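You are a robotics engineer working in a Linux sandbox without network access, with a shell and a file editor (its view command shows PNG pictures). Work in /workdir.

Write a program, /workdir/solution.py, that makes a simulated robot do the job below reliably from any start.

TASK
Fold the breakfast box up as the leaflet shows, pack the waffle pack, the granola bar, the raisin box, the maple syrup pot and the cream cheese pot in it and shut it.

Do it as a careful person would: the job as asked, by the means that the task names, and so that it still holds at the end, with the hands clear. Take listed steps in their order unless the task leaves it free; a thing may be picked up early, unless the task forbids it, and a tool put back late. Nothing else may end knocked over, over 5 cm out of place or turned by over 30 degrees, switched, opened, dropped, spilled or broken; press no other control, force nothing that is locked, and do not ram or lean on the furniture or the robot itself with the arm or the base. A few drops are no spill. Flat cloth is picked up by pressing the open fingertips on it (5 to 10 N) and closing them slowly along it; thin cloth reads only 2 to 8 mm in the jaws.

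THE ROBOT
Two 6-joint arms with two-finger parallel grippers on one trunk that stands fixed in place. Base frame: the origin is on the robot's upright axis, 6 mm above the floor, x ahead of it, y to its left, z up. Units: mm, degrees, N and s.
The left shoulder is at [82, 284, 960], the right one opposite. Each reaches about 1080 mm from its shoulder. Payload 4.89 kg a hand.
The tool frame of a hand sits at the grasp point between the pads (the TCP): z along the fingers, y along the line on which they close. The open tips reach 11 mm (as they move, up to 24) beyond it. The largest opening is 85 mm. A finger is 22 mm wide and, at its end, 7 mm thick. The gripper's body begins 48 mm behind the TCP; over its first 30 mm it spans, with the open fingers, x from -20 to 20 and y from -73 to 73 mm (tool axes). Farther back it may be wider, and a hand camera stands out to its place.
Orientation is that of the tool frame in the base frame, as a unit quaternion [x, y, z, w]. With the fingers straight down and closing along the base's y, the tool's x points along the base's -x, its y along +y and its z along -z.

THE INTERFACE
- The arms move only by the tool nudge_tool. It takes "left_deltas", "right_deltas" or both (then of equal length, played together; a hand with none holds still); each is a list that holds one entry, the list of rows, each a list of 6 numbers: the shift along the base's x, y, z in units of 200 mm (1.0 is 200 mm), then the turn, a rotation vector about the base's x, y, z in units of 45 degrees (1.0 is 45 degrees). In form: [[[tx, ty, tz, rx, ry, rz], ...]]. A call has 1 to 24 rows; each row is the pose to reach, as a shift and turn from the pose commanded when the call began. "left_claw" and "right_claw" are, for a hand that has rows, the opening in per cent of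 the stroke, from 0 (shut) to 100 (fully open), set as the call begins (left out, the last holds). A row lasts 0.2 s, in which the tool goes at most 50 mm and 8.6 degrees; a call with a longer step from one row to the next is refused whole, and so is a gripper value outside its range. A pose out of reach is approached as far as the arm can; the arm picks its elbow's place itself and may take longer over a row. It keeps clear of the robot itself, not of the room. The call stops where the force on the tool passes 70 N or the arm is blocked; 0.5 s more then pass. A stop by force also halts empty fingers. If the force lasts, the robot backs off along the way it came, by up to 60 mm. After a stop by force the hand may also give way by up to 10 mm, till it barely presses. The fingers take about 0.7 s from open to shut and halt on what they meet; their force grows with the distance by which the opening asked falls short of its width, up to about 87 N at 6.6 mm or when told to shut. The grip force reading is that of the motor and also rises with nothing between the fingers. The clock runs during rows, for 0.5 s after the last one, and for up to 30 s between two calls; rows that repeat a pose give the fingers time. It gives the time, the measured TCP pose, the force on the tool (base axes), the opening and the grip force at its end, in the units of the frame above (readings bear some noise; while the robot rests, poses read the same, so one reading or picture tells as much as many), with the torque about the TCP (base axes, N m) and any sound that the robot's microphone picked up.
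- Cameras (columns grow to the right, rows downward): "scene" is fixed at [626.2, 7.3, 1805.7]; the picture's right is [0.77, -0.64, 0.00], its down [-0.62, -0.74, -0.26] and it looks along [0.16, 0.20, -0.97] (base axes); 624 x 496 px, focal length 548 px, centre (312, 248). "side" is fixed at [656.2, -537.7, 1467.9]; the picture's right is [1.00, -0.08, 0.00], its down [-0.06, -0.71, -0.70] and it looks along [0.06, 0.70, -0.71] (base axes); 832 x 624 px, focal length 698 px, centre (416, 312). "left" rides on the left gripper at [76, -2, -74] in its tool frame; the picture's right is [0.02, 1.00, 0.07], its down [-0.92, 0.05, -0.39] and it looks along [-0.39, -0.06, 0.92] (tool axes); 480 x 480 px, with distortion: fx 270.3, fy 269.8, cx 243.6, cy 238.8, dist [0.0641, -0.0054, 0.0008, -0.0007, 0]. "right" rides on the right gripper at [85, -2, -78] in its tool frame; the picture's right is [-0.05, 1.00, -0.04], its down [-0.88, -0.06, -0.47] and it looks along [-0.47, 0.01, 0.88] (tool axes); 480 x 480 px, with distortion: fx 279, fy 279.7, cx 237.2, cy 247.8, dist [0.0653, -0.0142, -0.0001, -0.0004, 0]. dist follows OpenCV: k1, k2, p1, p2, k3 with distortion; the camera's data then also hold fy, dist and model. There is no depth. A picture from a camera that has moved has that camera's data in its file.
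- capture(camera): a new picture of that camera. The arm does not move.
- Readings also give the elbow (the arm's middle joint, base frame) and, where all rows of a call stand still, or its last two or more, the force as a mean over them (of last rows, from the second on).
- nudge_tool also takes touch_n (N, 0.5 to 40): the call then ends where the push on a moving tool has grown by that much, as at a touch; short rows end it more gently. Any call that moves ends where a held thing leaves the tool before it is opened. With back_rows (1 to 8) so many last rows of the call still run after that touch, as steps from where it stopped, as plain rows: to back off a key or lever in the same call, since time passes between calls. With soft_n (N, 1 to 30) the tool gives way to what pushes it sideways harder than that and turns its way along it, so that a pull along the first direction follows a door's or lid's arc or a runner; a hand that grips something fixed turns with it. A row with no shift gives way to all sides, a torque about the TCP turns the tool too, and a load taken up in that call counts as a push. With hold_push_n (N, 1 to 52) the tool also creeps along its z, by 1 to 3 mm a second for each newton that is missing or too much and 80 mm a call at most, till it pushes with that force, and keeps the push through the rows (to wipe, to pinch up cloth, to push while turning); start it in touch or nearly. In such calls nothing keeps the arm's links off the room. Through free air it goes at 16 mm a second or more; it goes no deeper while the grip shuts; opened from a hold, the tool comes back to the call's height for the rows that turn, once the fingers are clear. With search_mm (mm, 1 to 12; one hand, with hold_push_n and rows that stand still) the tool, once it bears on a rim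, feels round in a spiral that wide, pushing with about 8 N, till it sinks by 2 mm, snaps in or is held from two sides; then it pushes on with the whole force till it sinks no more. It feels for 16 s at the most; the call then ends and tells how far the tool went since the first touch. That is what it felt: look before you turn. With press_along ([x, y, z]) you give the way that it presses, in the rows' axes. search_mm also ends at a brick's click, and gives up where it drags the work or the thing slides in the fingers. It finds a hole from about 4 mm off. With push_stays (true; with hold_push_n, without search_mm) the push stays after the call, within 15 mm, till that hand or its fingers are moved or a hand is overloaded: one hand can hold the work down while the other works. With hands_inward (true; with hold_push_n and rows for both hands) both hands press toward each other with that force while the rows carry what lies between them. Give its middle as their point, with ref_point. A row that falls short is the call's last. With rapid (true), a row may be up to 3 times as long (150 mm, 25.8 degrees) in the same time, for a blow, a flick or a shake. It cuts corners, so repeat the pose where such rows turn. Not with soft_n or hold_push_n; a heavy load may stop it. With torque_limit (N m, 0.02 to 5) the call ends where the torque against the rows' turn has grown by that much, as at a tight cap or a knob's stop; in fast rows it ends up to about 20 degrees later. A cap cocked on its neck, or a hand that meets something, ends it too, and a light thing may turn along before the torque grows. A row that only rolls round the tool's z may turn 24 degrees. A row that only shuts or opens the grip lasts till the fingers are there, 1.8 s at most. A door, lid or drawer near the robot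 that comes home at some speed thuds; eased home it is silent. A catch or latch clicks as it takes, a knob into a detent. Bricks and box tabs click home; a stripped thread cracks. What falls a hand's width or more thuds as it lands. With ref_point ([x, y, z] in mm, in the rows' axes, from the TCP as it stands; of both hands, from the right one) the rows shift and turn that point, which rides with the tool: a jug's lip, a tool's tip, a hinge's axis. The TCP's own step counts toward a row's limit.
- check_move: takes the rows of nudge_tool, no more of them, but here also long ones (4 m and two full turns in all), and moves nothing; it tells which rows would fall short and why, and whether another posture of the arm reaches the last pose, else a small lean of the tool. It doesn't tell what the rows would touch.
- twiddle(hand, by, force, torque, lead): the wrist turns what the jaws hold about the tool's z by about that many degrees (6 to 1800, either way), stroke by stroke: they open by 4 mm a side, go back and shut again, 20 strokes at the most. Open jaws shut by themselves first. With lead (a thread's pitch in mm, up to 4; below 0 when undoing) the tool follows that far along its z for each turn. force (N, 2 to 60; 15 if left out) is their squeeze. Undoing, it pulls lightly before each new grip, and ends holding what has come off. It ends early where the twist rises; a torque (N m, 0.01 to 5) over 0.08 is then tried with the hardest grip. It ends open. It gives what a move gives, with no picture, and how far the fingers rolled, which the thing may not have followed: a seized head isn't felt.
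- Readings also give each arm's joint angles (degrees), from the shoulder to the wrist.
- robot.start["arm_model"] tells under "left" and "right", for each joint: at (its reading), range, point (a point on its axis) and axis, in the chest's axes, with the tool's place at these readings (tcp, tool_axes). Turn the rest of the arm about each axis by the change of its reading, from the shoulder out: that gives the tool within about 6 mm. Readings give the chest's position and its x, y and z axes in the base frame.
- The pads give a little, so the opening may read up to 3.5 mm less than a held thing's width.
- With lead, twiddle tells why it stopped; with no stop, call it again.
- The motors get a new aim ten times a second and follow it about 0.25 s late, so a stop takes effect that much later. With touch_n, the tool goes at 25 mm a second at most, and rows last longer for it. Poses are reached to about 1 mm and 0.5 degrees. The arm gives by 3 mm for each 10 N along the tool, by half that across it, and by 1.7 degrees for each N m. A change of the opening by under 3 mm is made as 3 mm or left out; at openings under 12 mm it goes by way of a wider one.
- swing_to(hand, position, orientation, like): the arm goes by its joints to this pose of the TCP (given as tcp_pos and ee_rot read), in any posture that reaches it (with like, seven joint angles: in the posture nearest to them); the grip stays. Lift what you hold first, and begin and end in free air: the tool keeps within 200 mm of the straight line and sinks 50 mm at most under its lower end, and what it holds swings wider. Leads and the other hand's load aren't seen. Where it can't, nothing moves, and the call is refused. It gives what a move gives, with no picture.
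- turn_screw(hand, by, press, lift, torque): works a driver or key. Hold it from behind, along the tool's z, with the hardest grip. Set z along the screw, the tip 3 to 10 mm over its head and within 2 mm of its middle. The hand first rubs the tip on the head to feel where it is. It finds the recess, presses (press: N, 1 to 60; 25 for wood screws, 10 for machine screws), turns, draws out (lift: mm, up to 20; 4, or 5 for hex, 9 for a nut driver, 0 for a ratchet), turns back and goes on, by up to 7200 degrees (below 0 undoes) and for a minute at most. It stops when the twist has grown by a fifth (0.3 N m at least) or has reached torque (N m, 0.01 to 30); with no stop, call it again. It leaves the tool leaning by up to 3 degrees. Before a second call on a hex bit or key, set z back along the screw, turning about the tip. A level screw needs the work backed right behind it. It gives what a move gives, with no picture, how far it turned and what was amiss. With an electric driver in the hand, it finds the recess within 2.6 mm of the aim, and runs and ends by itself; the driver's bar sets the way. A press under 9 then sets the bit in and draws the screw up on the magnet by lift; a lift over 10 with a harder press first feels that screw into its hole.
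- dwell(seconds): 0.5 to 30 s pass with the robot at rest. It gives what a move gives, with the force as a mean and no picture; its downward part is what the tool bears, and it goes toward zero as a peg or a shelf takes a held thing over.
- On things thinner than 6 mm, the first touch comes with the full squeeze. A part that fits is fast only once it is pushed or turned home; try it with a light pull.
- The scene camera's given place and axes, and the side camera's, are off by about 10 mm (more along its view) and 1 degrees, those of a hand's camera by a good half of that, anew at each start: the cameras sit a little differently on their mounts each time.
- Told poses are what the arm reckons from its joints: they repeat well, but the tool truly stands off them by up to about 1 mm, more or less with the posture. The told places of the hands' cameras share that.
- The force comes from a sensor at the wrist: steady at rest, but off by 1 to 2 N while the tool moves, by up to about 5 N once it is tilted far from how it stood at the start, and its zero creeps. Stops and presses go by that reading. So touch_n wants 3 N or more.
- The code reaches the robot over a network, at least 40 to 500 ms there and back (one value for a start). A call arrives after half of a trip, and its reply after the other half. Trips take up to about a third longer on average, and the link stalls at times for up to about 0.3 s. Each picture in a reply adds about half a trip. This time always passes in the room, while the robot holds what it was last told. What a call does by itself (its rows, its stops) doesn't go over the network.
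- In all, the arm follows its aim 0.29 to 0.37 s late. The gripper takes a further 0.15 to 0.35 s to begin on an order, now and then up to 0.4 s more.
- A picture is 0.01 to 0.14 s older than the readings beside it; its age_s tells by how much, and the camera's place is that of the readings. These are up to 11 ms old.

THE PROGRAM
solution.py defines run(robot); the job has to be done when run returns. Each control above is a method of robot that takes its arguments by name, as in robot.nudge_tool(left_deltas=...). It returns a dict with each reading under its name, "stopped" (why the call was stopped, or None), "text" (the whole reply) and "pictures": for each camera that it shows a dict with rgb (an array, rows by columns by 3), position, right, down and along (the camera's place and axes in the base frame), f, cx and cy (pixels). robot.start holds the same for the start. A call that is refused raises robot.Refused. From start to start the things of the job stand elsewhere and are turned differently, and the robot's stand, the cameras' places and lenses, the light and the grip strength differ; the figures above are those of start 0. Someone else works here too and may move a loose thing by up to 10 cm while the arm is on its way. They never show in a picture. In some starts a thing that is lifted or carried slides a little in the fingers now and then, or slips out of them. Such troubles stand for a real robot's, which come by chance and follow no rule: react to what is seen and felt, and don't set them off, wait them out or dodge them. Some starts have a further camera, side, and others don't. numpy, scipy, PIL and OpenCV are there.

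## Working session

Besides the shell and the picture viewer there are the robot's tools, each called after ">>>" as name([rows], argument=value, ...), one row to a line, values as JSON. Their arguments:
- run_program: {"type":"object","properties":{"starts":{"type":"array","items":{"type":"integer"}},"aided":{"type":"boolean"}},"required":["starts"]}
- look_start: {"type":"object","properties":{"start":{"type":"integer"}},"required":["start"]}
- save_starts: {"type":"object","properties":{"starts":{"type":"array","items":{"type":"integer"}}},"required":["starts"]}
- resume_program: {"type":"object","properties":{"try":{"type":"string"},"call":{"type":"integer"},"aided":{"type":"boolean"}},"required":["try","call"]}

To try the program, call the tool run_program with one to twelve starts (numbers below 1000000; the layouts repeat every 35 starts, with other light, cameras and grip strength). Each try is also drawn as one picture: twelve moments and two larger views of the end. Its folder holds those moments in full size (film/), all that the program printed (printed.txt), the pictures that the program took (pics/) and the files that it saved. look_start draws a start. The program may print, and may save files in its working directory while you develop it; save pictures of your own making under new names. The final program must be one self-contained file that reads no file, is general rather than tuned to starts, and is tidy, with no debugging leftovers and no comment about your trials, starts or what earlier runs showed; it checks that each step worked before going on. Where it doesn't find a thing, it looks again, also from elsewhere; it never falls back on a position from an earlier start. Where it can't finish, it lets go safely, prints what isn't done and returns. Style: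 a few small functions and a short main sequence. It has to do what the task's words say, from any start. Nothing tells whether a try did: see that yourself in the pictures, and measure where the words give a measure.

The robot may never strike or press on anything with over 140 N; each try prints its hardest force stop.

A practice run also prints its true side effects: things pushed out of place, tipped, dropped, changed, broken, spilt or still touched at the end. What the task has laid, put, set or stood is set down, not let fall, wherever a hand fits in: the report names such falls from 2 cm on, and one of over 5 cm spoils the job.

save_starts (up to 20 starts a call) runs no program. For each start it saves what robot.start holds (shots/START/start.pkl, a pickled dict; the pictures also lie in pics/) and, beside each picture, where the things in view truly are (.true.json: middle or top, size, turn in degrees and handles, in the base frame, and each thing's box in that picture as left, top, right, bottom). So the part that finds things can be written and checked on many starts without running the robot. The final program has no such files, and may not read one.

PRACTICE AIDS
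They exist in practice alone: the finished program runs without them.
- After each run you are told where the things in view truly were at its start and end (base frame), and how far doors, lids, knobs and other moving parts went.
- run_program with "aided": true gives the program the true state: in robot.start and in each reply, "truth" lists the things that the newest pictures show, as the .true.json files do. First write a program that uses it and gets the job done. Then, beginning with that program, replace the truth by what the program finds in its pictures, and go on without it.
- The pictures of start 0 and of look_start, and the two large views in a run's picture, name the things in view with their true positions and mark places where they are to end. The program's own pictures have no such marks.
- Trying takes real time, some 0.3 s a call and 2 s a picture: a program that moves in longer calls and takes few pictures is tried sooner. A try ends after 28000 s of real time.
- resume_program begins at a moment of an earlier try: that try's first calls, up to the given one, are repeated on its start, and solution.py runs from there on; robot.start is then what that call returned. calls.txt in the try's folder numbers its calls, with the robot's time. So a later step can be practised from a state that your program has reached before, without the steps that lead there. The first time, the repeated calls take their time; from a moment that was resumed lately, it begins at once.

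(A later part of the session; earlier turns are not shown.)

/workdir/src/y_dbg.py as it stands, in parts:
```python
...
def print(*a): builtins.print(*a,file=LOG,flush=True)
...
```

>>> run_program(starts=[0,59,101,111,112,115,117,118,124,128], aided=true)

```text
start 0: the program ran to its end; ended at 158 s after 111 calls; force stops 0; side effects: bb waffle broken; bb bar broken; bb raisins broken; picture: runs/040_start0/film.png
truly, at the start (base frame, mm): breakfast box middle [710.0, 246.0, 736.0], turned 6.0 degrees; waffle pack middle [809.0, -193.0, 744.0], turned 14.0 degrees; breakfast box inside top [709.0, 248.0, 737.0], turned 6.0 degrees; granola bar middle [861.0, -39.0, 743.0], turned 70.0 degrees; raisin box middle [667.0, -111.0, 744.0], turned 52.0 degrees; maple syrup pot middle [768.0, -60.0, 743.0], turned -18.0 degrees; cream cheese pot middle [1035.0, 48.0, 743.0], turned -37.0 degrees; breakfast box back wall middle [698.0, 364.0, 736.0], turned to -0.0 degrees (shut 90.0, open 0.0); breakfast box lid middle [687.0, 477.0, 736.0], turned to 0.0 degrees (shut 90.0, open 0.0); breakfast box left back ear middle [571.0, 351.0, 736.0], turned to 0.0 degrees (shut 90.0, open 0.0); breakfast box left lid wing middle [570.0, 469.0, 736.0], turned to 0.0 degrees (shut 90.0, open 0.0); breakfast box right back ear middle [826.0, 376.0, 736.0], turned to 0.0 degrees (shut 90.0, open 0.0); breakfast box right lid wing middle [804.0, 491.0, 736.0], turned to 0.0 degrees (shut 90.0, open 0.0); breakfast box left side middle [582.0, 234.0, 736.0], turned to 0.0 degrees (shut 90.0, open 0.0); breakfast box lid flap middle [677.0, 585.0, 736.0], turned to 0.0 degrees (shut 90.0, open 0.0); breakfast box right side middle [837.0, 259.0, 736.0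], turned to 0.0 degrees (shut 90.0, open 0.0)
truly, at the end (base frame, mm): breakfast box middle [710.0, 246.0, 736.0], turned 6.0 degrees; waffle pack middle [809.0, -193.0, 744.0], turned 14.0 degrees; breakfast box inside top [709.0, 248.0, 737.0], turned 6.0 degrees; granola bar middle [861.0, -38.0, 743.0], turned 70.0 degrees; raisin box middle [667.0, -111.0, 744.0], turned 51.0 degrees; maple syrup pot middle [768.0, -60.0, 743.0], turned -18.0 degrees; cream cheese pot middle [1035.0, 48.0, 743.0], turned -37.0 degrees; breakfast box inner wall middle [727.0, 70.0, 736.0], turned to -0.0 degrees (shut 90.0, open 0.0); breakfast box wall top middle [724.0, 99.0, 736.0], turned to -0.0 degrees (shut 90.0, open 0.0); breakfast box left front ear middle [593.0, 117.0, 736.0], turned to -0.0 degrees (shut 90.0, open 0.0); breakfast box front wall middle [721.0, 129.0, 736.0], turned to -0.0 degrees (shut 90.0, open 0.0); breakfast box left lid wing middle [570.0, 469.0, 736.0], turned to 0.0 degrees (shut 90.0, open 0.0); breakfast box left back ear middle [571.0, 351.0, 736.0], turned to 0.0 degrees (shut 90.0, open 0.0); breakfast box right front ear middle [848.0, 142.0, 736.0], turned to -0.0 degrees (shut 90.0, open 0.0); breakfast box lid middle [687.0, 477.0, 736.0], turned to 0.0 degrees (shut 90.0, open 0.0); breakfast box back wall middle [698.0, 364.0, 736.0], turned to -0.0 degrees (shut 90.0, open 0.0)
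truly, parts that move: breakfast box back wall turns from 90 (shut) to 0 (open) degrees: -0 at the start, -0 to -0 on the way, -0 at the end; breakfast box lid turns from 90 (shut) to 0 (open) degrees: 0 at the start, 0 to 0 on the way, 0 at the end; breakfast box left back ear turns from 90 (shut) to 0 (open) degrees: 0 at the start, 0 to 0 on the way, 0 at the end; breakfast box left lid wing turns from 90 (shut) to 0 (open) degrees: 0 at the start, 0 to 0 on the way, 0 at the end; breakfast box right back ear turns from 90 (shut) to 0 (open) degrees: 0 at the start, 0 to 0 on the way, 0 at the end; breakfast box right lid wing turns from 90 (shut) to 0 (open) degrees: 0 at the start, 0 to 0 on the way, 0 at the end; breakfast box left side turns from 90 (shut) to 0 (open) degrees: 0 at the start, 0 to 0 on the way, 0 at the end; breakfast box lid flap turns from 90 (shut) to 0 (open) degrees: 0 at the start, 0 to 0 on the way, 0 at the end

start 59: the program ran to its end; ended at 760 s after 574 calls; force stops 0; side effects: bb waffle broken; bb bar broken; picture: runs/040_start59/film.png
truly, at the start (base frame, mm): breakfast box middle [811.0, 129.0, 740.0], turned 22.0 degrees; waffle pack middle [892.0, -144.0, 748.0], turned -177.0 degrees; breakfast box inside top [811.0, 131.0, 742.0], turned 22.0 degrees; granola bar middle [885.0, -303.0, 748.0], turned -42.0 degrees; raisin box middle [940.0, -208.0, 747.0], turned -168.0 degrees; maple syrup pot middle [802.0, -155.0, 748.0], turned -77.0 degrees; cream cheese pot middle [762.0, -234.0, 748.0], turned -110.0 degrees; breakfast box left back ear middle [649.0, 191.0, 740.0], turned to 0.0 degrees (shut 90.0, open 0.0); breakfast box left side middle [692.0, 82.0, 740.0], turned to 0.0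 degrees (shut 90.0, open 0.0); breakfast box back wall middle [768.0, 239.0, 740.0], turned to -0.0 degrees (shut 90.0, open 0.0); breakfast box left lid wing middle [615.0, 304.0, 740.0], turned to 0.0 degrees (shut 90.0, open 0.0); breakfast box lid middle [726.0, 344.0, 740.0], turned to 0.0 degrees (shut 90.0, open 0.0); breakfast box left front ear middle [736.0, -27.0, 740.0], turned to -0.0 degrees (shut 90.0, open 0.0); breakfast box front wall middle [855.0, 19.0, 740.0], turned to -0.0 degrees (shut 90.0, open 0.0); breakfast box right back ear middle [887.0, 286.0, 740.0], turned to 0.0 degrees (shut 90.0, open 0.0); breakfast box wall top middle [866.0, -8.0, 740.0], turned to -0.0 degrees (shut 90.0, open 0.0)
truly, at the end (base frame, mm): breakfast box middle [811.0, 129.0, 740.0], turned 22.0 degrees; waffle pack middle [893.0, -143.0, 748.0], turned -173.0 degrees; breakfast box inside top [811.0, 131.0, 742.0], turned 22.0 degrees; granola bar middle [886.0, -303.0, 748.0], turned -46.0 degrees; raisin box middle [951.0, -205.0, 747.0], turned -172.0 degrees; maple syrup pot middle [802.0, -155.0, 748.0], turned -77.0 degrees; cream cheese pot middle [762.0, -234.0, 748.0], turned -110.0 degrees; breakfast box inner wall middle [877.0, -36.0, 740.0], turned to -0.0 degrees (shut 90.0, open 0.0); breakfast box wall top middle [866.0, -8.0, 740.0], turned to -0.0 degrees (shut 90.0, open 0.0); breakfast box front wall middle [855.0, 19.0, 740.0], turned to -0.0 degrees (shut 90.0, open 0.0); breakfast box left front ear middle [736.0, -27.0, 740.0], turned to -0.0 degrees (shut 90.0, open 0.0); breakfast box right front ear middle [974.0, 67.0, 740.0], turned to -0.0 degrees (shut 90.0, open 0.0); breakfast box lid flap middle [686.0, 445.0, 740.0],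 turned to 0.0 degrees (shut 90.0, open 0.0); breakfast box left lid wing middle [615.0, 304.0, 740.0], turned to 0.0 degrees (shut 90.0, open 0.0); breakfast box lid middle [726.0, 344.0, 740.0], turned to 0.0 degrees (shut 90.0, open 0.0); breakfast box left side middle [692.0, 82.0, 740.0], turned to 0.0 degrees (shut 90.0, open 0.0)
truly, parts that move: breakfast box left back ear turns from 90 (shut) to 0 (open) degrees: 0 at the start, 0 to 0 on the way, 0 at the end; breakfast box left side turns from 90 (shut) to 0 (open) degrees: 0 at the start, 0 to 0 on the way, 0 at the end; breakfast box back wall turns from 90 (shut) to 0 (open) degrees: -0 at the start, -0 to -0 on the way, -0 at the end; breakfast box left lid wing turns from 90 (shut) to 0 (open) degrees: 0 at the start, 0 to 0 on the way, 0 at the end; breakfast box lid turns from 90 (shut) to 0 (open) degrees: 0 at the start, 0 to 0 on the way, 0 at the end; breakfast box left front ear turns from 90 (shut) to 0 (open) degrees: -0 at the start, -0 to -0 on the way, -0 at the end; breakfast box front wall turns from 90 (shut) to 0 (open) degrees: -0 at the start, -0 to -0 on the way, -0 at the end; breakfast box right back ear turns from 90 (shut) to 0 (open) degrees: 0 at the start, 0 to 0 on the way, 0 at the end

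start 101: the program ran to its end; ended at 310 s after 207 calls; force stops 0; side effects: bb bar broken; bb raisins broken; picture: runs/040_start101/film.png
truly, at the start (base frame, mm): breakfast box middle [771.0, 91.0, 733.0], turned 21.0 degrees; waffle pack middle [981.0, -98.0, 742.0], turned 101.0 degrees; breakfast box inside top [771.0, 93.0, 734.0], turned 21.0 degrees; granola bar middle [891.0, -287.0, 741.0], turned -86.0 degrees; raisin box middle [639.0, -270.0, 741.0], turned 91.0 degrees; maple syrup pot middle [695.0, -168.0, 742.0], turned -141.0 degrees; cream cheese pot middle [780.0, -250.0, 742.0], turned -97.0 degrees; breakfast box left back ear middle [610.0, 155.0, 733.0], turned to 0.0 degrees (shut 90.0, open 0.0); breakfast box left lid wing middle [577.0, 268.0, 733.0], turned to 0.0 degrees (shut 90.0, open 0.0); breakfast box left side middle [652.0, 45.0, 733.0], turned to 0.0 degrees (shut 90.0, open 0.0); breakfast box back wall middle [729.0, 201.0, 733.0], turned to -0.0 degrees (shut 90.0, open 0.0); breakfast box lid middle [688.0, 307.0, 733.0], turned to -0.0 degrees (shut 90.0, open 0.0); breakfast box left front ear middle [694.0, -65.0, 733.0], turned to -0.0 degrees (shut 90.0, open 0.0); breakfast box lid flap middle [649.0, 408.0, 733.0], turned to 0.0 degrees (shut 90.0, open 0.0); breakfast box right back ear middle [849.0, 247.0, 733.0], turned to 0.0 degrees (shut 90.0, open 0.0); breakfast box right lid wing middle [797.0, 352.0, 733.0], turned to 0.0 degrees (shut 90.0, open 0.0)
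truly, at the end (base frame, mm): breakfast box middle [771.0, 91.0, 733.0], turned 21.0 degrees; waffle pack middle [981.0, -98.0, 742.0], turned 101.0 degrees; breakfast box inside top [771.0, 93.0, 734.0], turned 21.0 degrees; granola bar middle [891.0, -287.0, 741.0], turned -86.0 degrees; raisin box middle [639.0, -260.0, 741.0], turned 92.0 degrees; maple syrup pot middle [695.0, -168.0, 742.0], turned -141.0 degrees; cream cheese pot middle [780.0, -250.0, 742.0], turned -97.0 degrees; breakfast box left front ear middle [694.0, -65.0, 733.0], turned to -0.0 degrees (shut 90.0, open 0.0); breakfast box inner wall middle [835.0, -75.0, 733.0], turned to -0.0 degrees (shut 90.0, open 0.0); breakfast box wall top middle [825.0, -47.0, 733.0], turned to -0.0 degrees (shut 90.0, open 0.0); breakfast box front wall middle [814.0, -19.0, 733.0], turned to -0.0 degrees (shut 90.0, open 0.0); breakfast box lid flap middle [649.0, 408.0, 733.0], turned to 0.0 degrees (shut 90.0, open 0.0); breakfast box left side middle [652.0, 45.0, 733.0], turned to 0.0 degrees (shut 90.0, open 0.0); breakfast box left lid wing middle [577.0, 268.0, 733.0], turned to 0.0 degrees (shut 90.0, open 0.0); breakfast box lid middle [688.0, 307.0, 733.0], turned to -0.0 degrees (shut 90.0, open 0.0); breakfast box right lid wing middle [797.0, 352.0, 733.0], turned to 0.0 degrees (shut 90.0, open 0.0)
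truly, parts that move: breakfast box left back ear turns from 90 (shut) to 0 (open) degrees: 0 at the start, 0 to 0 on the way, 0 at the end; breakfast box left lid wing turns from 90 (shut) to 0 (open) degrees: 0 at the start, 0 to 0 on the way, 0 at the end; breakfast box left side turns from 90 (shut) to 0 (open) degrees: 0 at the start, 0 to 0 on the way, 0 at the end; breakfast box back wall turns from 90 (shut) to 0 (open) degrees: -0 at the start, -0 to -0 on the way, -0 at the end; breakfast box lid turns from 90 (shut) to 0 (open) degrees: -0 at the start, -0 to -0 on the way, -0 at the end; breakfast box left front ear turns from 90 (shut) to 0 (open) degrees: -0 at the start, -0 to -0 on the way, -0 at the end; breakfast box lid flap turns from 90 (shut) to 0 (open) degrees: 0 at the start, 0 to 0 on the way, 0 at the end; breakfast box right back ear turns from 90 (shut) to 0 (open) degrees: 0 at the start, 0 to 0 on the way, 0 at the end

start 111: the program ran to its end; ended at 1863 s after 1494 calls; force stops 0; side effects: none; picture: runs/040_start111/film.png
truly, at the start (base frame, mm): breakfast box middle [760.0, 257.0, 739.0], turned 21.0 degrees; waffle pack middle [822.0, -185.0, 748.0], turned -36.0 degrees; breakfast box inside top [760.0, 258.0, 740.0], turned 21.0 degrees; granola bar middle [929.0, -143.0, 746.0], turned 8.0 degrees; raisin box middle [813.0, -47.0, 746.0], turned -29.0 degrees; maple syrup pot middle [910.0, 16.0, 747.0], turned 117.0 degrees; cream cheese pot middle [992.0, -8.0, 747.0], turned 172.0 degrees; breakfast box left back ear middle [598.0, 320.0, 739.0], turned to 0.0 degrees (shut 90.0, open 0.0); breakfast box left lid wing middle [565.0, 433.0, 739.0], turned to 0.0 degrees (shut 90.0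, open 0.0); breakfast box left side middle [641.0, 210.0, 739.0], turned to 0.0 degrees (shut 90.0, open 0.0); breakfast box back wall middle [717.0, 367.0, 739.0], turned to -0.0 degrees (shut 90.0, open 0.0); breakfast box lid middle [677.0, 472.0, 739.0], turned to -0.0 degrees (shut 90.0, open 0.0); breakfast box left front ear middle [683.0, 101.0, 739.0], turned to -0.0 degrees (shut 90.0, open 0.0); breakfast box lid flap middle [637.0, 574.0, 739.0], turned to -0.0 degrees (shut 90.0, open 0.0); breakfast box front wall middle [803.0, 146.0, 739.0], turned to -0.0 degrees (shut 90.0, open 0.0); breakfast box right back ear middle [837.0, 413.0, 739.0], turned to 0.0 degrees (shut 90.0, open 0.0)
truly, at the end (base frame, mm): breakfast box middle [760.0, 257.0, 739.0], turned 21.0 degrees; waffle pack middle [827.0, -188.0, 748.0], turned -36.0 degrees; breakfast box inside top [760.0, 258.0, 740.0], turned 21.0 degrees; granola bar middle [938.0, -141.0, 746.0], turned 8.0 degrees; raisin box middle [829.0, -56.0, 746.0], turned -29.0 degrees; maple syrup pot middle [910.0, 16.0, 747.0], turned 117.0 degrees; cream cheese pot middle [992.0, -8.0, 747.0], turned 172.0 degrees; breakfast box inner wall middle [824.0, 91.0, 739.0], turned to -0.0 degrees (shut 90.0, open 0.0); breakfast box wall top middle [814.0, 119.0, 739.0], turned to -0.0 degrees (shut 90.0, open 0.0); breakfast box front wall middle [803.0, 146.0, 739.0], turned to -0.0 degrees (shut 90.0, open 0.0); breakfast box left front ear middle [683.0, 101.0, 739.0], turned to -0.0 degrees (shut 90.0, open 0.0); breakfast box right front ear middle [922.0, 193.0, 739.0], turned to -0.0 degrees (shut 90.0, open 0.0); breakfast box left lid wing middle [565.0, 433.0, 739.0], turned to 0.0 degrees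 (shut 90.0, open 0.0); breakfast box left side middle [641.0, 210.0, 739.0], turned to 0.0 degrees (shut 90.0, open 0.0); breakfast box left back ear middle [598.0, 320.0, 739.0], turned to 0.0 degrees (shut 90.0, open 0.0); breakfast box lid middle [677.0, 472.0, 739.0], turned to -0.0 degrees (shut 90.0, open 0.0)
truly, parts that move: breakfast box left back ear turns from 90 (shut) to 0 (open) degrees: 0 at the start, 0 to 0 on the way, 0 at the end; breakfast box left lid wing turns from 90 (shut) to 0 (open) degrees: 0 at the start, 0 to 0 on the way, 0 at the end; breakfast box left side turns from 90 (shut) to 0 (open) degrees: 0 at the start, 0 to 0 on the way, 0 at the end; breakfast box back wall turns from 90 (shut) to 0 (open) degrees: -0 at the start, -0 to -0 on the way, -0 at the end; breakfast box lid turns from 90 (shut) to 0 (open) degrees: -0 at the start, -0 to -0 on the way, -0 at the end; breakfast box left front ear turns from 90 (shut) to 0 (open) degrees: -0 at the start, -0 to -0 on the way, -0 at the end; breakfast box lid flap turns from 90 (shut) to 0 (open) degrees: -0 at the start, -0 to -0 on the way, -0 at the end; breakfast box front wall turns from 90 (shut) to 0 (open) degrees: -0 at the start, -0 to -0 on the way, -0 at the end

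start 112: the program ran to its end; ended at 595 s after 400 calls; force stops 0; side effects: bb waffle broken; bb bar broken; bb raisins broken; picture: runs/040_start112/film.png
truly, at the start (base frame, mm): breakfast box middle [782.0, 180.0, 737.0], turned -1.0 degrees; waffle pack middle [803.0, -186.0, 745.0], turned 141.0 degrees; breakfast box inside top [782.0, 182.0, 738.0], turned -1.0 degrees; granola bar middle [921.0, -160.0, 744.0], turned -101.0 degrees; raisin box middle [821.0, -76.0, 744.0], turned 168.0 degrees; maple syrup pot middle [706.0, -101.0, 745.0], turned -95.0 degrees; cream cheese pot middle [680.0, -188.0, 745.0], turned 137.0 degrees; breakfast box left side middle [654.0, 183.0, 737.0], turned to 0.0 degrees (shut 90.0, open 0.0); breakfast box left back ear middle [657.0, 301.0, 737.0], turned to 0.0 degrees (shut 90.0, open 0.0); breakfast box left front ear middle [652.0, 66.0, 737.0], turned to -0.0 degrees (shut 90.0, open 0.0); breakfast box back wall middle [785.0, 299.0, 737.0], turned to -0.0 degrees (shut 90.0, open 0.0); breakfast box front wall middle [780.0, 62.0, 737.0], turned to -0.0 degrees (shut 90.0, open 0.0); breakfast box wall top middle [779.0, 32.0, 737.0], turned to -0.0 degrees (shut 90.0, open 0.0); breakfast box left lid wing middle [669.0, 418.0, 737.0], turned to 0.0 degrees (shut 90.0, open 0.0); breakfast box inner wall middle [779.0, 3.0, 737.0], turned to -0.0 degrees (shut 90.0, open 0.0); breakfast box lid middle [787.0, 412.0, 737.0], turned to 0.0 degrees (shut 90.0, open 0.0)
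truly, at the end (base frame, mm): breakfast box middle [782.0, 180.0, 737.0], turned -1.0 degrees; waffle pack middle [804.0, -186.0, 745.0], turned 140.0 degrees; breakfast box inside top [782.0, 182.0, 738.0], turned -1.0 degrees; granola bar middle [921.0, -159.0, 744.0], turned -102.0 degrees; raisin box middle [821.0, -76.0, 744.0], turned 167.0 degrees; maple syrup pot middle [706.0, -101.0, 745.0], turned -95.0 degrees; cream cheese pot middle [680.0, -188.0, 745.0], turned 137.0 degrees; breakfast box inner wall middle [779.0, 3.0, 737.0], turned to -0.0 degrees (shut 90.0, open 0.0); breakfast box wall top middle [779.0, 32.0, 737.0], turned to -0.0 degrees (shut 90.0, open 0.0); breakfast box front wall middle [780.0, 62.0, 737.0], turned to -0.0 degrees (shut 90.0, open 0.0); breakfast box right front ear middle [908.0, 60.0, 737.0], turned to -0.0 degrees (shut 90.0, open 0.0); breakfast box left front ear middle [652.0, 66.0, 737.0], turned to -0.0 degrees (shut 90.0, open 0.0); breakfast box right side middle [910.0, 178.0, 737.0], turned to 0.0 degrees (shut 90.0, open 0.0); breakfast box left side middle [654.0, 183.0, 737.0], turned to 0.0 degrees (shut 90.0, open 0.0); breakfast box left lid wing middle [669.0, 418.0, 737.0], turned to 0.0 degrees (shut 90.0, open 0.0); breakfast box left back ear middle [657.0, 301.0, 737.0], turned to 0.0 degrees (shut 90.0, open 0.0)
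truly, parts that move: breakfast box left side turns from 90 (shut) to 0 (open) degrees: 0 at the start, 0 to 0 on the way, 0 at the end; breakfast box left back ear turns from 90 (shut) to 0 (open) degrees: 0 at the start, 0 to 0 on the way, 0 at the end; breakfast box left front ear turns from 90 (shut) to 0 (open) degrees: -0 at the start, -0 to -0 on the way, -0 at the end; breakfast box back wall turns from 90 (shut) to 0 (open) degrees: -0 at the start, -0 to -0 on the way, -0 at the end; breakfast box front wall turns from 90 (shut) to 0 (open) degrees: -0 at the start, -0 to -0 on the way, -0 at the end; breakfast box wall top turns from 90 (shut) to 0 (open) degrees: -0 at the start, -0 to -0 on the way, -0 at the end; breakfast box left lid wing turns from 90 (shut) to 0 (open) degrees: 0 at the start, 0 to 0 on the way, 0 at the end; breakfast box inner wall turns from 90 (shut) to 0 (open) degrees: -0 at the start, -0 to -0 on the way, -0 at the end

start 115: the program ran to its end; ended at 1274 s after 993 calls; force stops 0; side effects: none; picture: runs/040_start115/film.png
truly, at the start (base frame, mm): breakfast box middle [739.0, 231.0, 735.0], turned -3.0 degrees; waffle pack middle [970.0, -6.0, 743.0], turned -82.0 degrees; breakfast box inside top [739.0, 232.0, 737.0], turned -3.0 degrees; granola bar middle [899.0, -111.0, 743.0], turned -94.0 degrees; raisin box middle [690.0, -118.0, 742.0], turned 166.0 degrees; maple syrup pot middle [786.0, -197.0, 744.0], turned -142.0 degrees; cream cheese pot middle [789.0, -63.0, 744.0], turned 93.0 degrees; breakfast box back wall middle [744.0, 349.0, 735.0], turned to -0.0 degrees (shut 90.0, open 0.0); breakfast box left back ear middle [616.0, 354.0, 735.0], turned to 0.0 degrees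 (shut 90.0, open 0.0); breakfast box lid middle [749.0, 462.0, 735.0], turned to 0.0 degrees (shut 90.0, open 0.0); breakfast box left lid wing middle [632.0, 471.0, 735.0], turned to 0.0 degrees (shut 90.0, open 0.0); breakfast box left side middle [611.0, 237.0, 735.0], turned to 0.0 degrees (shut 90.0, open 0.0); breakfast box right back ear middle [872.0, 342.0, 735.0], turned to 0.0 degrees (shut 90.0, open 0.0); breakfast box right lid wing middle [867.0, 460.0, 735.0], turned to 0.0 degrees (shut 90.0, open 0.0); breakfast box lid flap middle [754.0, 570.0, 735.0], turned to 0.0 degrees (shut 90.0, open 0.0); breakfast box right side middle [867.0, 225.0, 735.0], turned to 0.0 degrees (shut 90.0, open 0.0)
truly, at the end (base frame, mm): breakfast box middle [739.0, 231.0, 735.0], turned -3.0 degrees; waffle pack middle [970.0, -6.0, 743.0], turned -82.0 degrees; breakfast box inside top [739.0, 232.0, 737.0], turned -3.0 degrees; granola bar middle [899.0, -110.0, 743.0], turned -93.0 degrees; raisin box middle [688.0, -111.0, 750.0], turned 166.0 degrees; maple syrup pot middle [786.0, -197.0, 744.0], turned -142.0 degrees; cream cheese pot middle [789.0, -63.0, 744.0], turned 93.0 degrees; breakfast box inner wall middle [730.0, 53.0, 735.0], turned to -0.0 degrees (shut 90.0, open 0.0); breakfast box wall top middle [732.0, 83.0, 735.0], turned to -0.0 degrees (shut 90.0, open 0.0); breakfast box front wall middle [733.0, 113.0, 735.0], turned to -0.0 degrees (shut 90.0, open 0.0); breakfast box left front ear middle [605.0, 119.0, 735.0], turned to -0.0 degrees (shut 90.0, open 0.0); breakfast box right front ear middle [861.0, 107.0, 735.0], turned to -0.0 degrees (shut 90.0, open 0.0); breakfast box left lid wing middle [632.0, 471.0, 735.0], turned to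 0.0 degrees (shut 90.0, open 0.0); breakfast box left back ear middle [616.0, 354.0, 735.0], turned to 0.0 degrees (shut 90.0, open 0.0); breakfast box left side middle [611.0, 237.0, 735.0], turned to 0.0 degrees (shut 90.0, open 0.0); breakfast box lid middle [749.0, 462.0, 735.0], turned to 0.0 degrees (shut 90.0, open 0.0)
truly, parts that move: breakfast box back wall turns from 90 (shut) to 0 (open) degrees: -0 at the start, -0 to -0 on the way, -0 at the end; breakfast box left back ear turns from 90 (shut) to 0 (open) degrees: 0 at the start, 0 to 0 on the way, 0 at the end; breakfast box lid turns from 90 (shut) to 0 (open) degrees: 0 at the start, 0 to 0 on the way, 0 at the end; breakfast box left lid wing turns from 90 (shut) to 0 (open) degrees: 0 at the start, 0 to 0 on the way, 0 at the end; breakfast box left side turns from 90 (shut) to 0 (open) degrees: 0 at the start, 0 to 0 on the way, 0 at the end; breakfast box right back ear turns from 90 (shut) to 0 (open) degrees: 0 at the start, 0 to 0 on the way, 0 at the end; breakfast box right lid wing turns from 90 (shut) to 0 (open) degrees: 0 at the start, 0 to 0 on the way, 0 at the end; breakfast box lid flap turns from 90 (shut) to 0 (open) degrees: 0 at the start, 0 to 0 on the way, 0 at the end

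start 117: the program ran to its end; ended at 1074 s after 830 calls; force stops 0; side effects: bb bar broken; picture: runs/040_start117/film.png
truly, at the start (base frame, mm): breakfast box middle [741.0, 254.0, 734.0], turned 12.0 degrees; waffle pack middle [801.0, -195.0, 743.0], turned -6.0 degrees; breakfast box inside top [740.0, 256.0, 735.0], turned 12.0 degrees; granola bar middle [758.0, -68.0, 742.0], turned -77.0 degrees; raisin box middle [949.0, -71.0, 741.0], turned 99.0 degrees; maple syrup pot middle [665.0, 2.0, 741.0], turned 11.0 degrees; cream cheese pot middle [929.0, 49.0, 741.0], turned -66.0 degrees; breakfast box left side middle [615.0, 228.0, 734.0], turned to 0.0 degrees (shut 90.0, open 0.0); breakfast box left back ear middle [591.0, 343.0, 734.0], turned to 0.0 degrees (shut 90.0, open 0.0); breakfast box left front ear middle [639.0, 113.0, 734.0], turned to -0.0 degrees (shut 90.0, open 0.0); breakfast box left lid wing middle [577.0, 460.0, 734.0], turned to 0.0 degrees (shut 90.0, open 0.0); breakfast box back wall middle [716.0, 370.0, 734.0], turned to -0.0 degrees (shut 90.0, open 0.0); breakfast box front wall middle [765.0, 138.0, 734.0], turned to -0.0 degrees (shut 90.0, open 0.0); breakfast box wall top middle [771.0, 109.0, 734.0], turned to -0.0 degrees (shut 90.0, open 0.0); breakfast box inner wall middle [777.0, 80.0, 734.0], turned to -0.0 degrees (shut 90.0, open 0.0); breakfast box lid middle [693.0, 480.0, 734.0], turned to -0.0 degrees (shut 90.0, open 0.0)
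truly, at the end (base frame, mm): breakfast box middle [741.0, 254.0, 734.0], turned 12.0 degrees; waffle pack middle [801.0, -195.0, 743.0], turned -7.0 degrees; breakfast box inside top [740.0, 256.0, 735.0], turned 12.0 degrees; granola bar middle [758.0, -68.0, 742.0], turned -81.0 degrees; raisin box middle [949.0, -71.0, 741.0], turned 99.0 degrees; maple syrup pot middle [665.0, 2.0, 741.0], turned 11.0 degrees; cream cheese pot middle [929.0, 49.0, 741.0], turned -66.0 degrees; breakfast box inner wall middle [777.0, 80.0, 734.0], turned to -0.0 degrees (shut 90.0, open 0.0); breakfast box wall top middle [771.0, 109.0, 734.0], turned to -0.0 degrees (shut 90.0, open 0.0); breakfast box front wall middle [765.0, 138.0, 734.0], turned to -0.0 degrees (shut 90.0, open 0.0); breakfast box left front ear middle [639.0, 113.0, 734.0], turned to -0.0 degrees (shut 90.0, open 0.0); breakfast box right front ear middle [890.0, 165.0, 734.0], turned to -0.0 degrees (shut 90.0, open 0.0); breakfast box left lid wing middle [577.0, 460.0, 734.0], turned to 0.0 degrees (shut 90.0, open 0.0); breakfast box left back ear middle [591.0, 343.0, 734.0], turned to 0.0 degrees (shut 90.0, open 0.0); breakfast box left side middle [615.0, 228.0, 734.0], turned to 0.0 degrees (shut 90.0, open 0.0); breakfast box lid middle [693.0, 480.0, 734.0], turned to -0.0 degrees (shut 90.0, open 0.0)
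truly, parts that move: breakfast box left side turns from 90 (shut) to 0 (open) degrees: 0 at the start, 0 to 0 on the way, 0 at the end; breakfast box left back ear turns from 90 (shut) to 0 (open) degrees: 0 at the start, 0 to 0 on the way, 0 at the end; breakfast box left front ear turns from 90 (shut) to 0 (open) degrees: -0 at the start, -0 to -0 on the way, -0 at the end; breakfast box left lid wing turns from 90 (shut) to 0 (open) degrees: 0 at the start, 0 to 0 on the way, 0 at the end; breakfast box back wall turns from 90 (shut) to 0 (open) degrees: -0 at the start, -0 to -0 on the way, -0 at the end; breakfast box front wall turns from 90 (shut) to 0 (open) degrees: -0 at the start, -0 to -0 on the way, -0 at the end; breakfast box wall top turns from 90 (shut) to 0 (open) degrees: -0 at the start, -0 to -0 on the way, -0 at the end; breakfast box inner wall turns from 90 (shut) to 0 (open) degrees: -0 at the start, -0 to -0 on the way, -0 at the end

start 118: the program ran to its end; ended at 943 s after 654 calls; force stops 0; side effects: bb waffle broken; bb bar broken; bb raisins broken; picture: runs/040_start118/film.png
truly, at the start (base frame, mm): breakfast box middle [767.0, 100.0, 733.0], turned 19.0 degrees; waffle pack middle [677.0, -198.0, 742.0], turned 77.0 degrees; breakfast box inside top [767.0, 101.0, 735.0], turned 19.0 degrees; granola bar middle [957.0, -348.0, 740.0], turned 59.0 degrees; raisin box middle [809.0, -328.0, 740.0], turned -57.0 degrees; maple syrup pot middle [745.0, -329.0, 741.0], turned 87.0 degrees; cream cheese pot middle [831.0, -227.0, 741.0], turned 66.0 degrees; breakfast box left back ear middle [609.0, 170.0, 733.0], turned to 0.0 degrees (shut 90.0, open 0.0); breakfast box back wall middle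 [730.0, 212.0, 733.0], turned to -0.0 degrees (shut 90.0, open 0.0); breakfast box left lid wing middle [581.0, 285.0, 733.0], turned to 0.0 degrees (shut 90.0, open 0.0); breakfast box lid middle [694.0, 319.0, 733.0], turned to -0.0 degrees (shut 90.0, open 0.0); breakfast box left side middle [646.0, 59.0, 733.0], turned to 0.0 degrees (shut 90.0, open 0.0); breakfast box right back ear middle [851.0, 252.0, 733.0], turned to 0.0 degrees (shut 90.0, open 0.0); breakfast box lid flap middle [659.0, 422.0, 733.0], turned to 0.0 degrees (shut 90.0, open 0.0); breakfast box right lid wing middle [804.0, 360.0, 733.0], turned to 0.0 degrees (shut 90.0, open 0.0); breakfast box right side middle [889.0, 140.0, 733.0], turned to 0.0 degrees (shut 90.0, open 0.0)
truly, at the end (base frame, mm): breakfast box middle [767.0, 100.0, 733.0], turned 19.0 degrees; waffle pack middle [678.0, -189.0, 742.0], turned 81.0 degrees; breakfast box inside top [767.0, 101.0, 735.0], turned 19.0 degrees; granola bar middle [959.0, -346.0, 740.0], turned 61.0 degrees; raisin box middle [808.0, -327.0, 740.0], turned -53.0 degrees; maple syrup pot middle [745.0, -329.0, 741.0], turned 87.0 degrees; cream cheese pot middle [831.0, -227.0, 741.0], turned 66.0 degrees; breakfast box inner wall middle [824.0, -69.0, 733.0], turned to -0.0 degrees (shut 90.0, open 0.0); breakfast box wall top middle [814.0, -41.0, 733.0], turned to -0.0 degrees (shut 90.0, open 0.0); breakfast box left front ear middle [683.0, -52.0, 733.0], turned to -0.0 degrees (shut 90.0, open 0.0); breakfast box lid flap middle [659.0, 422.0, 733.0], turned to 0.0 degrees (shut 90.0, open 0.0); breakfast box front wall middle [805.0, -13.0, 733.0], turned to -0.0 degrees (shut 90.0, open 0.0); breakfast box left lid wing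 middle [581.0, 285.0, 733.0], turned to 0.0 degrees (shut 90.0, open 0.0); breakfast box lid middle [694.0, 319.0, 733.0], turned to -0.0 degrees (shut 90.0, open 0.0); breakfast box right front ear middle [926.0, 29.0, 733.0], turned to -0.0 degrees (shut 90.0, open 0.0); breakfast box left back ear middle [609.0, 170.0, 733.0], turned to 0.0 degrees (shut 90.0, open 0.0)
truly, parts that move: breakfast box left back ear turns from 90 (shut) to 0 (open) degrees: 0 at the start, 0 to 0 on the way, 0 at the end; breakfast box back wall turns from 90 (shut) to 0 (open) degrees: -0 at the start, -0 to -0 on the way, -0 at the end; breakfast box left lid wing turns from 90 (shut) to 0 (open) degrees: 0 at the start, 0 to 0 on the way, 0 at the end; breakfast box lid turns from 90 (shut) to 0 (open) degrees: -0 at the start, -0 to -0 on the way, -0 at the end; breakfast box left side turns from 90 (shut) to 0 (open) degrees: 0 at the start, 0 to 0 on the way, 0 at the end; breakfast box right back ear turns from 90 (shut) to 0 (open) degrees: 0 at the start, 0 to 0 on the way, 0 at the end; breakfast box lid flap turns from 90 (shut) to 0 (open) degrees: 0 at the start, 0 to 0 on the way, 0 at the end; breakfast box right lid wing turns from 90 (shut) to 0 (open) degrees: 0 at the start, 0 to 0 on the way, 0 at the end

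start 124: the program ran to its end; ended at 998 s after 698 calls; force stops 0; side effects: bb bar broken; bb raisins broken; picture: runs/040_start124/film.png
truly, at the start (base frame, mm): breakfast box middle [832.0, 230.0, 745.0], turned 17.0 degrees; waffle pack middle [796.0, -120.0, 754.0], turned -144.0 degrees; breakfast box inside top [832.0, 231.0, 746.0], turned 17.0 degrees; granola bar middle [941.0, -130.0, 753.0], turned 14.0 degrees; raisin box middle [658.0, -152.0, 752.0], turned 84.0 degrees; maple syrup pot middle [743.0, -288.0, 753.0], turned -42.0 degrees; cream cheese pot middle [711.0, -32.0, 753.0], turned 143.0 degrees; breakfast box left back ear middle [676.0, 306.0, 745.0], turned to 0.0 degrees (shut 90.0, open 0.0); breakfast box left side middle [709.0, 193.0, 745.0], turned to 0.0 degrees (shut 90.0, open 0.0); breakfast box left lid wing middle [653.0, 421.0, 745.0], turned to 0.0 degrees (shut 90.0, open 0.0); breakfast box left front ear middle [743.0, 81.0, 745.0], turned to -0.0 degrees (shut 90.0, open 0.0); breakfast box back wall middle [799.0, 343.0, 745.0], turned to -0.0 degrees (shut 90.0, open 0.0); breakfast box lid middle [767.0, 452.0, 745.0], turned to 0.0 degrees (shut 90.0, open 0.0)
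truly, at the end (base frame, mm): breakfast box middle [832.0, 230.0, 745.0], turned 17.0 degrees; waffle pack middle [793.0, -122.0, 754.0], turned -144.0 degrees; breakfast box inside top [832.0, 231.0, 746.0], turned 17.0 degrees; granola bar middle [941.0, -130.0, 753.0], turned 14.0 degrees; raisin box middle [659.0, -152.0, 752.0], turned 83.0 degrees; maple syrup pot middle [743.0, -288.0, 753.0], turned -42.0 degrees; cream cheese pot middle [711.0, -32.0, 753.0], turned 143.0 degrees; breakfast box left front ear middle [743.0, 81.0, 745.0], turned to -0.0 degrees (shut 90.0, open 0.0); breakfast box left lid wing middle [653.0, 421.0, 745.0], turned to 0.0 degrees (shut 90.0, open 0.0); breakfast box inner wall middle [883.0, 60.0, 745.0], turned to -0.0 degrees (shut 90.0, open 0.0); breakfast box wall top middle [874.0, 88.0, 745.0], turned to -0.0 degrees (shut 90.0, open 0.0); breakfast box front wall middle [866.0, 116.0, 745.0], turned to -0.0 degrees (shut 90.0, open 0.0); breakfast box left back ear middle [676.0, 306.0, 745.0], turned to 0.0 degrees (shut 90.0, open 0.0); breakfast box left side middle [709.0, 193.0, 745.0], turned to 0.0 degrees (shut 90.0, open 0.0); breakfast box lid flap middle [736.0, 556.0, 745.0], turned to 0.0 degrees (shut 90.0, open 0.0); breakfast box lid middle [767.0, 452.0, 745.0], turned to 0.0 degrees (shut 90.0, open 0.0)
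truly, parts that move: breakfast box left back ear turns from 90 (shut) to 0 (open) degrees: 0 at the start, 0 to 0 on the way, 0 at the end; breakfast box left side turns from 90 (shut) to 0 (open) degrees: 0 at the start, 0 to 0 on the way, 0 at the end; breakfast box left lid wing turns from 90 (shut) to 0 (open) degrees: 0 at the start, 0 to 0 on the way, 0 at the end; breakfast box left front ear turns from 90 (shut) to 0 (open) degrees: -0 at the start, -0 to -0 on the way, -0 at the end; breakfast box back wall turns from 90 (shut) to 0 (open) degrees: -0 at the start, -0 to -0 on the way, -0 at the end; breakfast box lid turns from 90 (shut) to 0 (open) degrees: 0 at the start, 0 to 0 on the way, 0 at the end; breakfast box lid flap turns from 90 (shut) to 0 (open) degrees: 0 at the start, 0 to 0 on the way, 0 at the end; breakfast box inner wall turns from 90 (shut) to 0 (open) degrees: -0 at the start, -0 to -0 on the way, -0 at the end

start 128: the program ran to its end; ended at 755 s after 570 calls; force stops 0; side effects: bb waffle broken; bb bar broken; bb raisins broken; picture: runs/040_start128/film.png
truly, at the start (base frame, mm): breakfast box middle [789.0, 93.0, 751.0], turned -4.0 degrees; waffle pack middle [941.0, -138.0, 759.0], turned -1.0 degrees; breakfast box inside top [789.0, 95.0, 752.0], turned -4.0 degrees; granola bar middle [796.0, -202.0, 758.0], turned 60.0 degrees; raisin box middle [630.0, -104.0, 758.0], turned -86.0 degrees; maple syrup pot middle [901.0, -206.0, 758.0], turned 25.0 degrees; cream cheese pot middle [702.0, -136.0, 758.0], turned 105.0 degrees; breakfast box left side middle [661.0, 101.0, 751.0], turned to 0.0 degrees (shut 90.0, open 0.0); breakfast box left back ear middle [669.0, 219.0, 751.0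], turned to 0.0 degrees (shut 90.0, open 0.0); breakfast box left front ear middle [654.0, -16.0, 751.0], turned to -0.0 degrees (shut 90.0, open 0.0); breakfast box left lid wing middle [686.0, 335.0, 751.0], turned to 0.0 degrees (shut 90.0, open 0.0); breakfast box back wall middle [797.0, 211.0, 751.0], turned to -0.0 degrees (shut 90.0, open 0.0); breakfast box front wall middle [782.0, -25.0, 751.0], turned to -0.0 degrees (shut 90.0, open 0.0); breakfast box lid middle [804.0, 324.0, 751.0], turned to 0.0 degrees (shut 90.0, open 0.0); breakfast box wall top middle [780.0, -54.0, 751.0], turned to -0.0 degrees (shut 90.0, open 0.0); breakfast box inner wall middle [778.0, -84.0, 751.0], turned to -0.0 degrees (shut 90.0, open 0.0)
truly, at the end (base frame, mm): breakfast box middle [789.0, 93.0, 751.0], turned -4.0 degrees; waffle pack middle [942.0, -139.0, 759.0], turned -1.0 degrees; breakfast box inside top [789.0, 95.0, 752.0], turned -4.0 degrees; granola bar middle [800.0, -198.0, 758.0], turned 57.0 degrees; raisin box middle [631.0, -105.0, 758.0], turned -86.0 degrees; maple syrup pot middle [901.0, -206.0, 758.0], turned 25.0 degrees; cream cheese pot middle [702.0, -136.0, 758.0], turned 105.0 degrees; breakfast box left front ear middle [654.0, -16.0, 751.0], turned to -0.0 degrees (shut 90.0, open 0.0); breakfast box inner wall middle [778.0, -84.0, 751.0], turned to -0.0 degrees (shut 90.0, open 0.0); breakfast box wall top middle [780.0, -54.0, 751.0], turned to -0.0 degrees (shut 90.0, open 0.0); breakfast box front wall middle [782.0, -25.0, 751.0], turned to -0.0 degrees (shut 90.0, open 0.0); breakfast box left side middle [661.0, 101.0, 751.0], turned to 0.0 degrees (shut 90.0, open 0.0); breakfast box right front ear middle [910.0, -32.0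, 751.0], turned to -0.0 degrees (shut 90.0, open 0.0); breakfast box left back ear middle [669.0, 219.0, 751.0], turned to 0.0 degrees (shut 90.0, open 0.0); breakfast box left lid wing middle [686.0, 335.0, 751.0], turned to 0.0 degrees (shut 90.0, open 0.0); breakfast box right side middle [917.0, 85.0, 751.0], turned to 0.0 degrees (shut 90.0, open 0.0)
truly, parts that move: breakfast box left side turns from 90 (shut) to 0 (open) degrees: 0 at the start, 0 to 0 on the way, 0 at the end; breakfast box left back ear turns from 90 (shut) to 0 (open) degrees: 0 at the start, 0 to 0 on the way, 0 at the end; breakfast box left front ear turns from 90 (shut) to 0 (open) degrees: -0 at the start, -0 to -0 on the way, -0 at the end; breakfast box left lid wing turns from 90 (shut) to 0 (open) degrees: 0 at the start, 0 to 0 on the way, 0 at the end; breakfast box back wall turns from 90 (shut) to 0 (open) degrees: -0 at the start, -0 to -0 on the way, -0 at the end; breakfast box front wall turns from 90 (shut) to 0 (open) degrees: -0 at the start, -0 to -0 on the way, -0 at the end; breakfast box lid turns from 90 (shut) to 0 (open) degrees: 0 at the start, 0 to 0 on the way, 0 at the end; breakfast box wall top turns from 90 (shut) to 0 (open) degrees: -0 at the start, -0 to -0 on the way, -0 at the end
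```

```bash
cd /workdir && cat > t13.py <<'EOF'
import json,glob,sys,numpy as np,collections
A=[]
for f in sorted(sum([glob.glob(f'runs/{r}_*/grips.jsonl') for r in sys.argv[1:]],[])):
    T=[json.loads(l) for l in open(f)]
    for n in ('waff','gran','rais'):
        S=[t for t in T if t['n']==n]
        if not S: continue
        l=S[-1]; fm={lv:np.median([t['f'] for t in S[:20] if t['level']==lv and not t['post']] or [np.nan]).round(0) for lv in(-1,-2,-3)}
        print(f.split('/')[1][9:],n,len(S),list(map(float,fm.values())),len({tuple(t['size']) for t in S}),*( [f'{k}={l[k]}' for k in l if k not in('n','k','size','post','fz')] if l['post'] else []))
        if l['post']: A+=S
for k in A[0]:
    if k in('n','k','size','post','fz','gap','f','crack','pre'): continue
    c=collections.defaultdict(lambda:[0,0])
    for t in A: c[t[k]][0]+=bool(t['post']); c[t[k]][1]+=1
    print(k,dict(sorted(c.items())))
EOF
python3 t13.py 040
```

```text
0 waff 1 [nan, nan, nan] 1 lean=0 step=3 level=-2 up=-2 skew=-4 tilt=-4 pre=1 gap=-2.2 f=0.1 crack=1
0 gran 2 [5.0, nan, nan] 1 lean=20 step=3 level=-2 up=8 skew=0 tilt=4 pre=0 gap=-1.5 f=0.1 crack=1
0 rais 11 [10.0, 10.0, 18.0] 1 lean=20 step=3 level=-1 up=-2 skew=0 tilt=-4 pre=0 gap=-1.1 f=0.3 crack=1
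101 gran 5 [nan, 5.0, 9.0] 1 lean=20 step=8 level=-3 up=-2 skew=0 tilt=-4 pre=0 gap=-2.6 f=1.3 crack=1
101 rais 23 [5.0, 10.0, 16.0] 1 lean=20 step=14 level=-1 up=-2 skew=0 tilt=-4 pre=0 gap=-0.8 f=0.1 crack=1
111 waff 70 [12.0, 22.0, 32.0] 1
111 gran 70 [6.0, 11.0, 22.0] 1
111 rais 70 [0.0, 4.0, 15.0] 1
112 waff 9 [6.0, 15.0, 22.0] 1 lean=0 step=8 level=-1 up=-2 skew=4 tilt=0 pre=0 gap=-1.2 f=0.0 crack=1
112 gran 42 [3.0, 16.0, 17.0] 1 lean=20 step=8 level=-2 up=2 skew=-4 tilt=4 pre=0 gap=-2.5 f=0.2 crack=1
112 rais 4 [nan, 21.0, 16.0] 1 lean=0 step=14 level=-2 up=8 skew=0 tilt=0 pre=0 gap=-1.3 f=0.7 crack=1
115 gran 70 [3.0, 7.0, 9.0] 1
115 rais 70 [1.0, 5.0, 9.0] 1
117 waff 70 [2.0, 9.0, 14.0] 1
117 gran 47 [2.0, 5.0, 1.0] 1 lean=20 step=3 level=-3 up=2 skew=-4 tilt=4 pre=0 gap=-2.5 f=0.2 crack=1
118 waff 63 [0.0, 0.0, 3.0] 1 lean=0 step=8 level=-2 up=-2 skew=4 tilt=-4 pre=0 gap=-2.2 f=0.3 crack=1
118 gran 19 [0.0, 2.0, 6.0] 1 lean=20 step=8 level=-3 up=8 skew=0 tilt=0 pre=0 gap=-2.4 f=0.1 crack=1
118 rais 9 [3.0, 6.0, 14.0] 1 lean=0 step=3 level=-2 up=8 skew=4 tilt=-4 pre=0 gap=-1.5 f=0.1 crack=1
124 waff 70 [5.0, 11.0, 14.0] 1
124 gran 2 [nan, 5.0, nan] 1 lean=20 step=3 level=-2 up=2 skew=0 tilt=0 pre=0 gap=-1.5 f=0.1 crack=1
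124 rais 26 [0.0, 0.0, 4.0] 1 lean=0 step=3 level=-3 up=2 skew=-4 tilt=-4 pre=0 gap=-2.0 f=0.3 crack=1
128 waff 10 [6.0, 9.0, 26.0] 1 lean=20 step=5 level=-1 up=-2 skew=4 tilt=0 pre=0 gap=-0.6 f=0.1 crack=1
128 gran 60 [4.0, 4.0, 9.0] 1 lean=20 step=3 level=-2 up=2 skew=-4 tilt=-4 pre=0 gap=-2.1 f=0.3 crack=1
128 rais 9 [0.0, 5.0, 15.0] 1 lean=20 step=5 level=-2 up=2 skew=0 tilt=4 pre=0 gap=-2.3 f=0.1 crack=1
59 waff 9 [6.0, 11.0, 12.0] 1 lean=20 step=3 level=-1 up=2 skew=4 tilt=4 pre=0 gap=-0.3 f=0.0 crack=1
59 gran 1 [nan, nan, nan] 1 lean=0 step=5 level=-2 up=2 skew=-4 tilt=4 pre=0 gap=-1.6 f=0.2 crack=1
59 rais 70 [0.0, 0.0, 3.0] 1
lean {0: [7, 161], 20: [12, 185], 35: [0, 6]}
step {3: [9, 84], 5: [3, 93], 8: [5, 93], 14: [2, 82]}
level {-3: [4, 85], -2: [10, 190], -1: [5, 77]}
up {-2: [7, 128], 2: [8, 121], 8: [4, 103]}
skew {-4: [6, 81], 0: [8, 178], 4: [5, 93]}
tilt {-4: [8, 96], 0: [5, 166], 4: [6, 90]}
```

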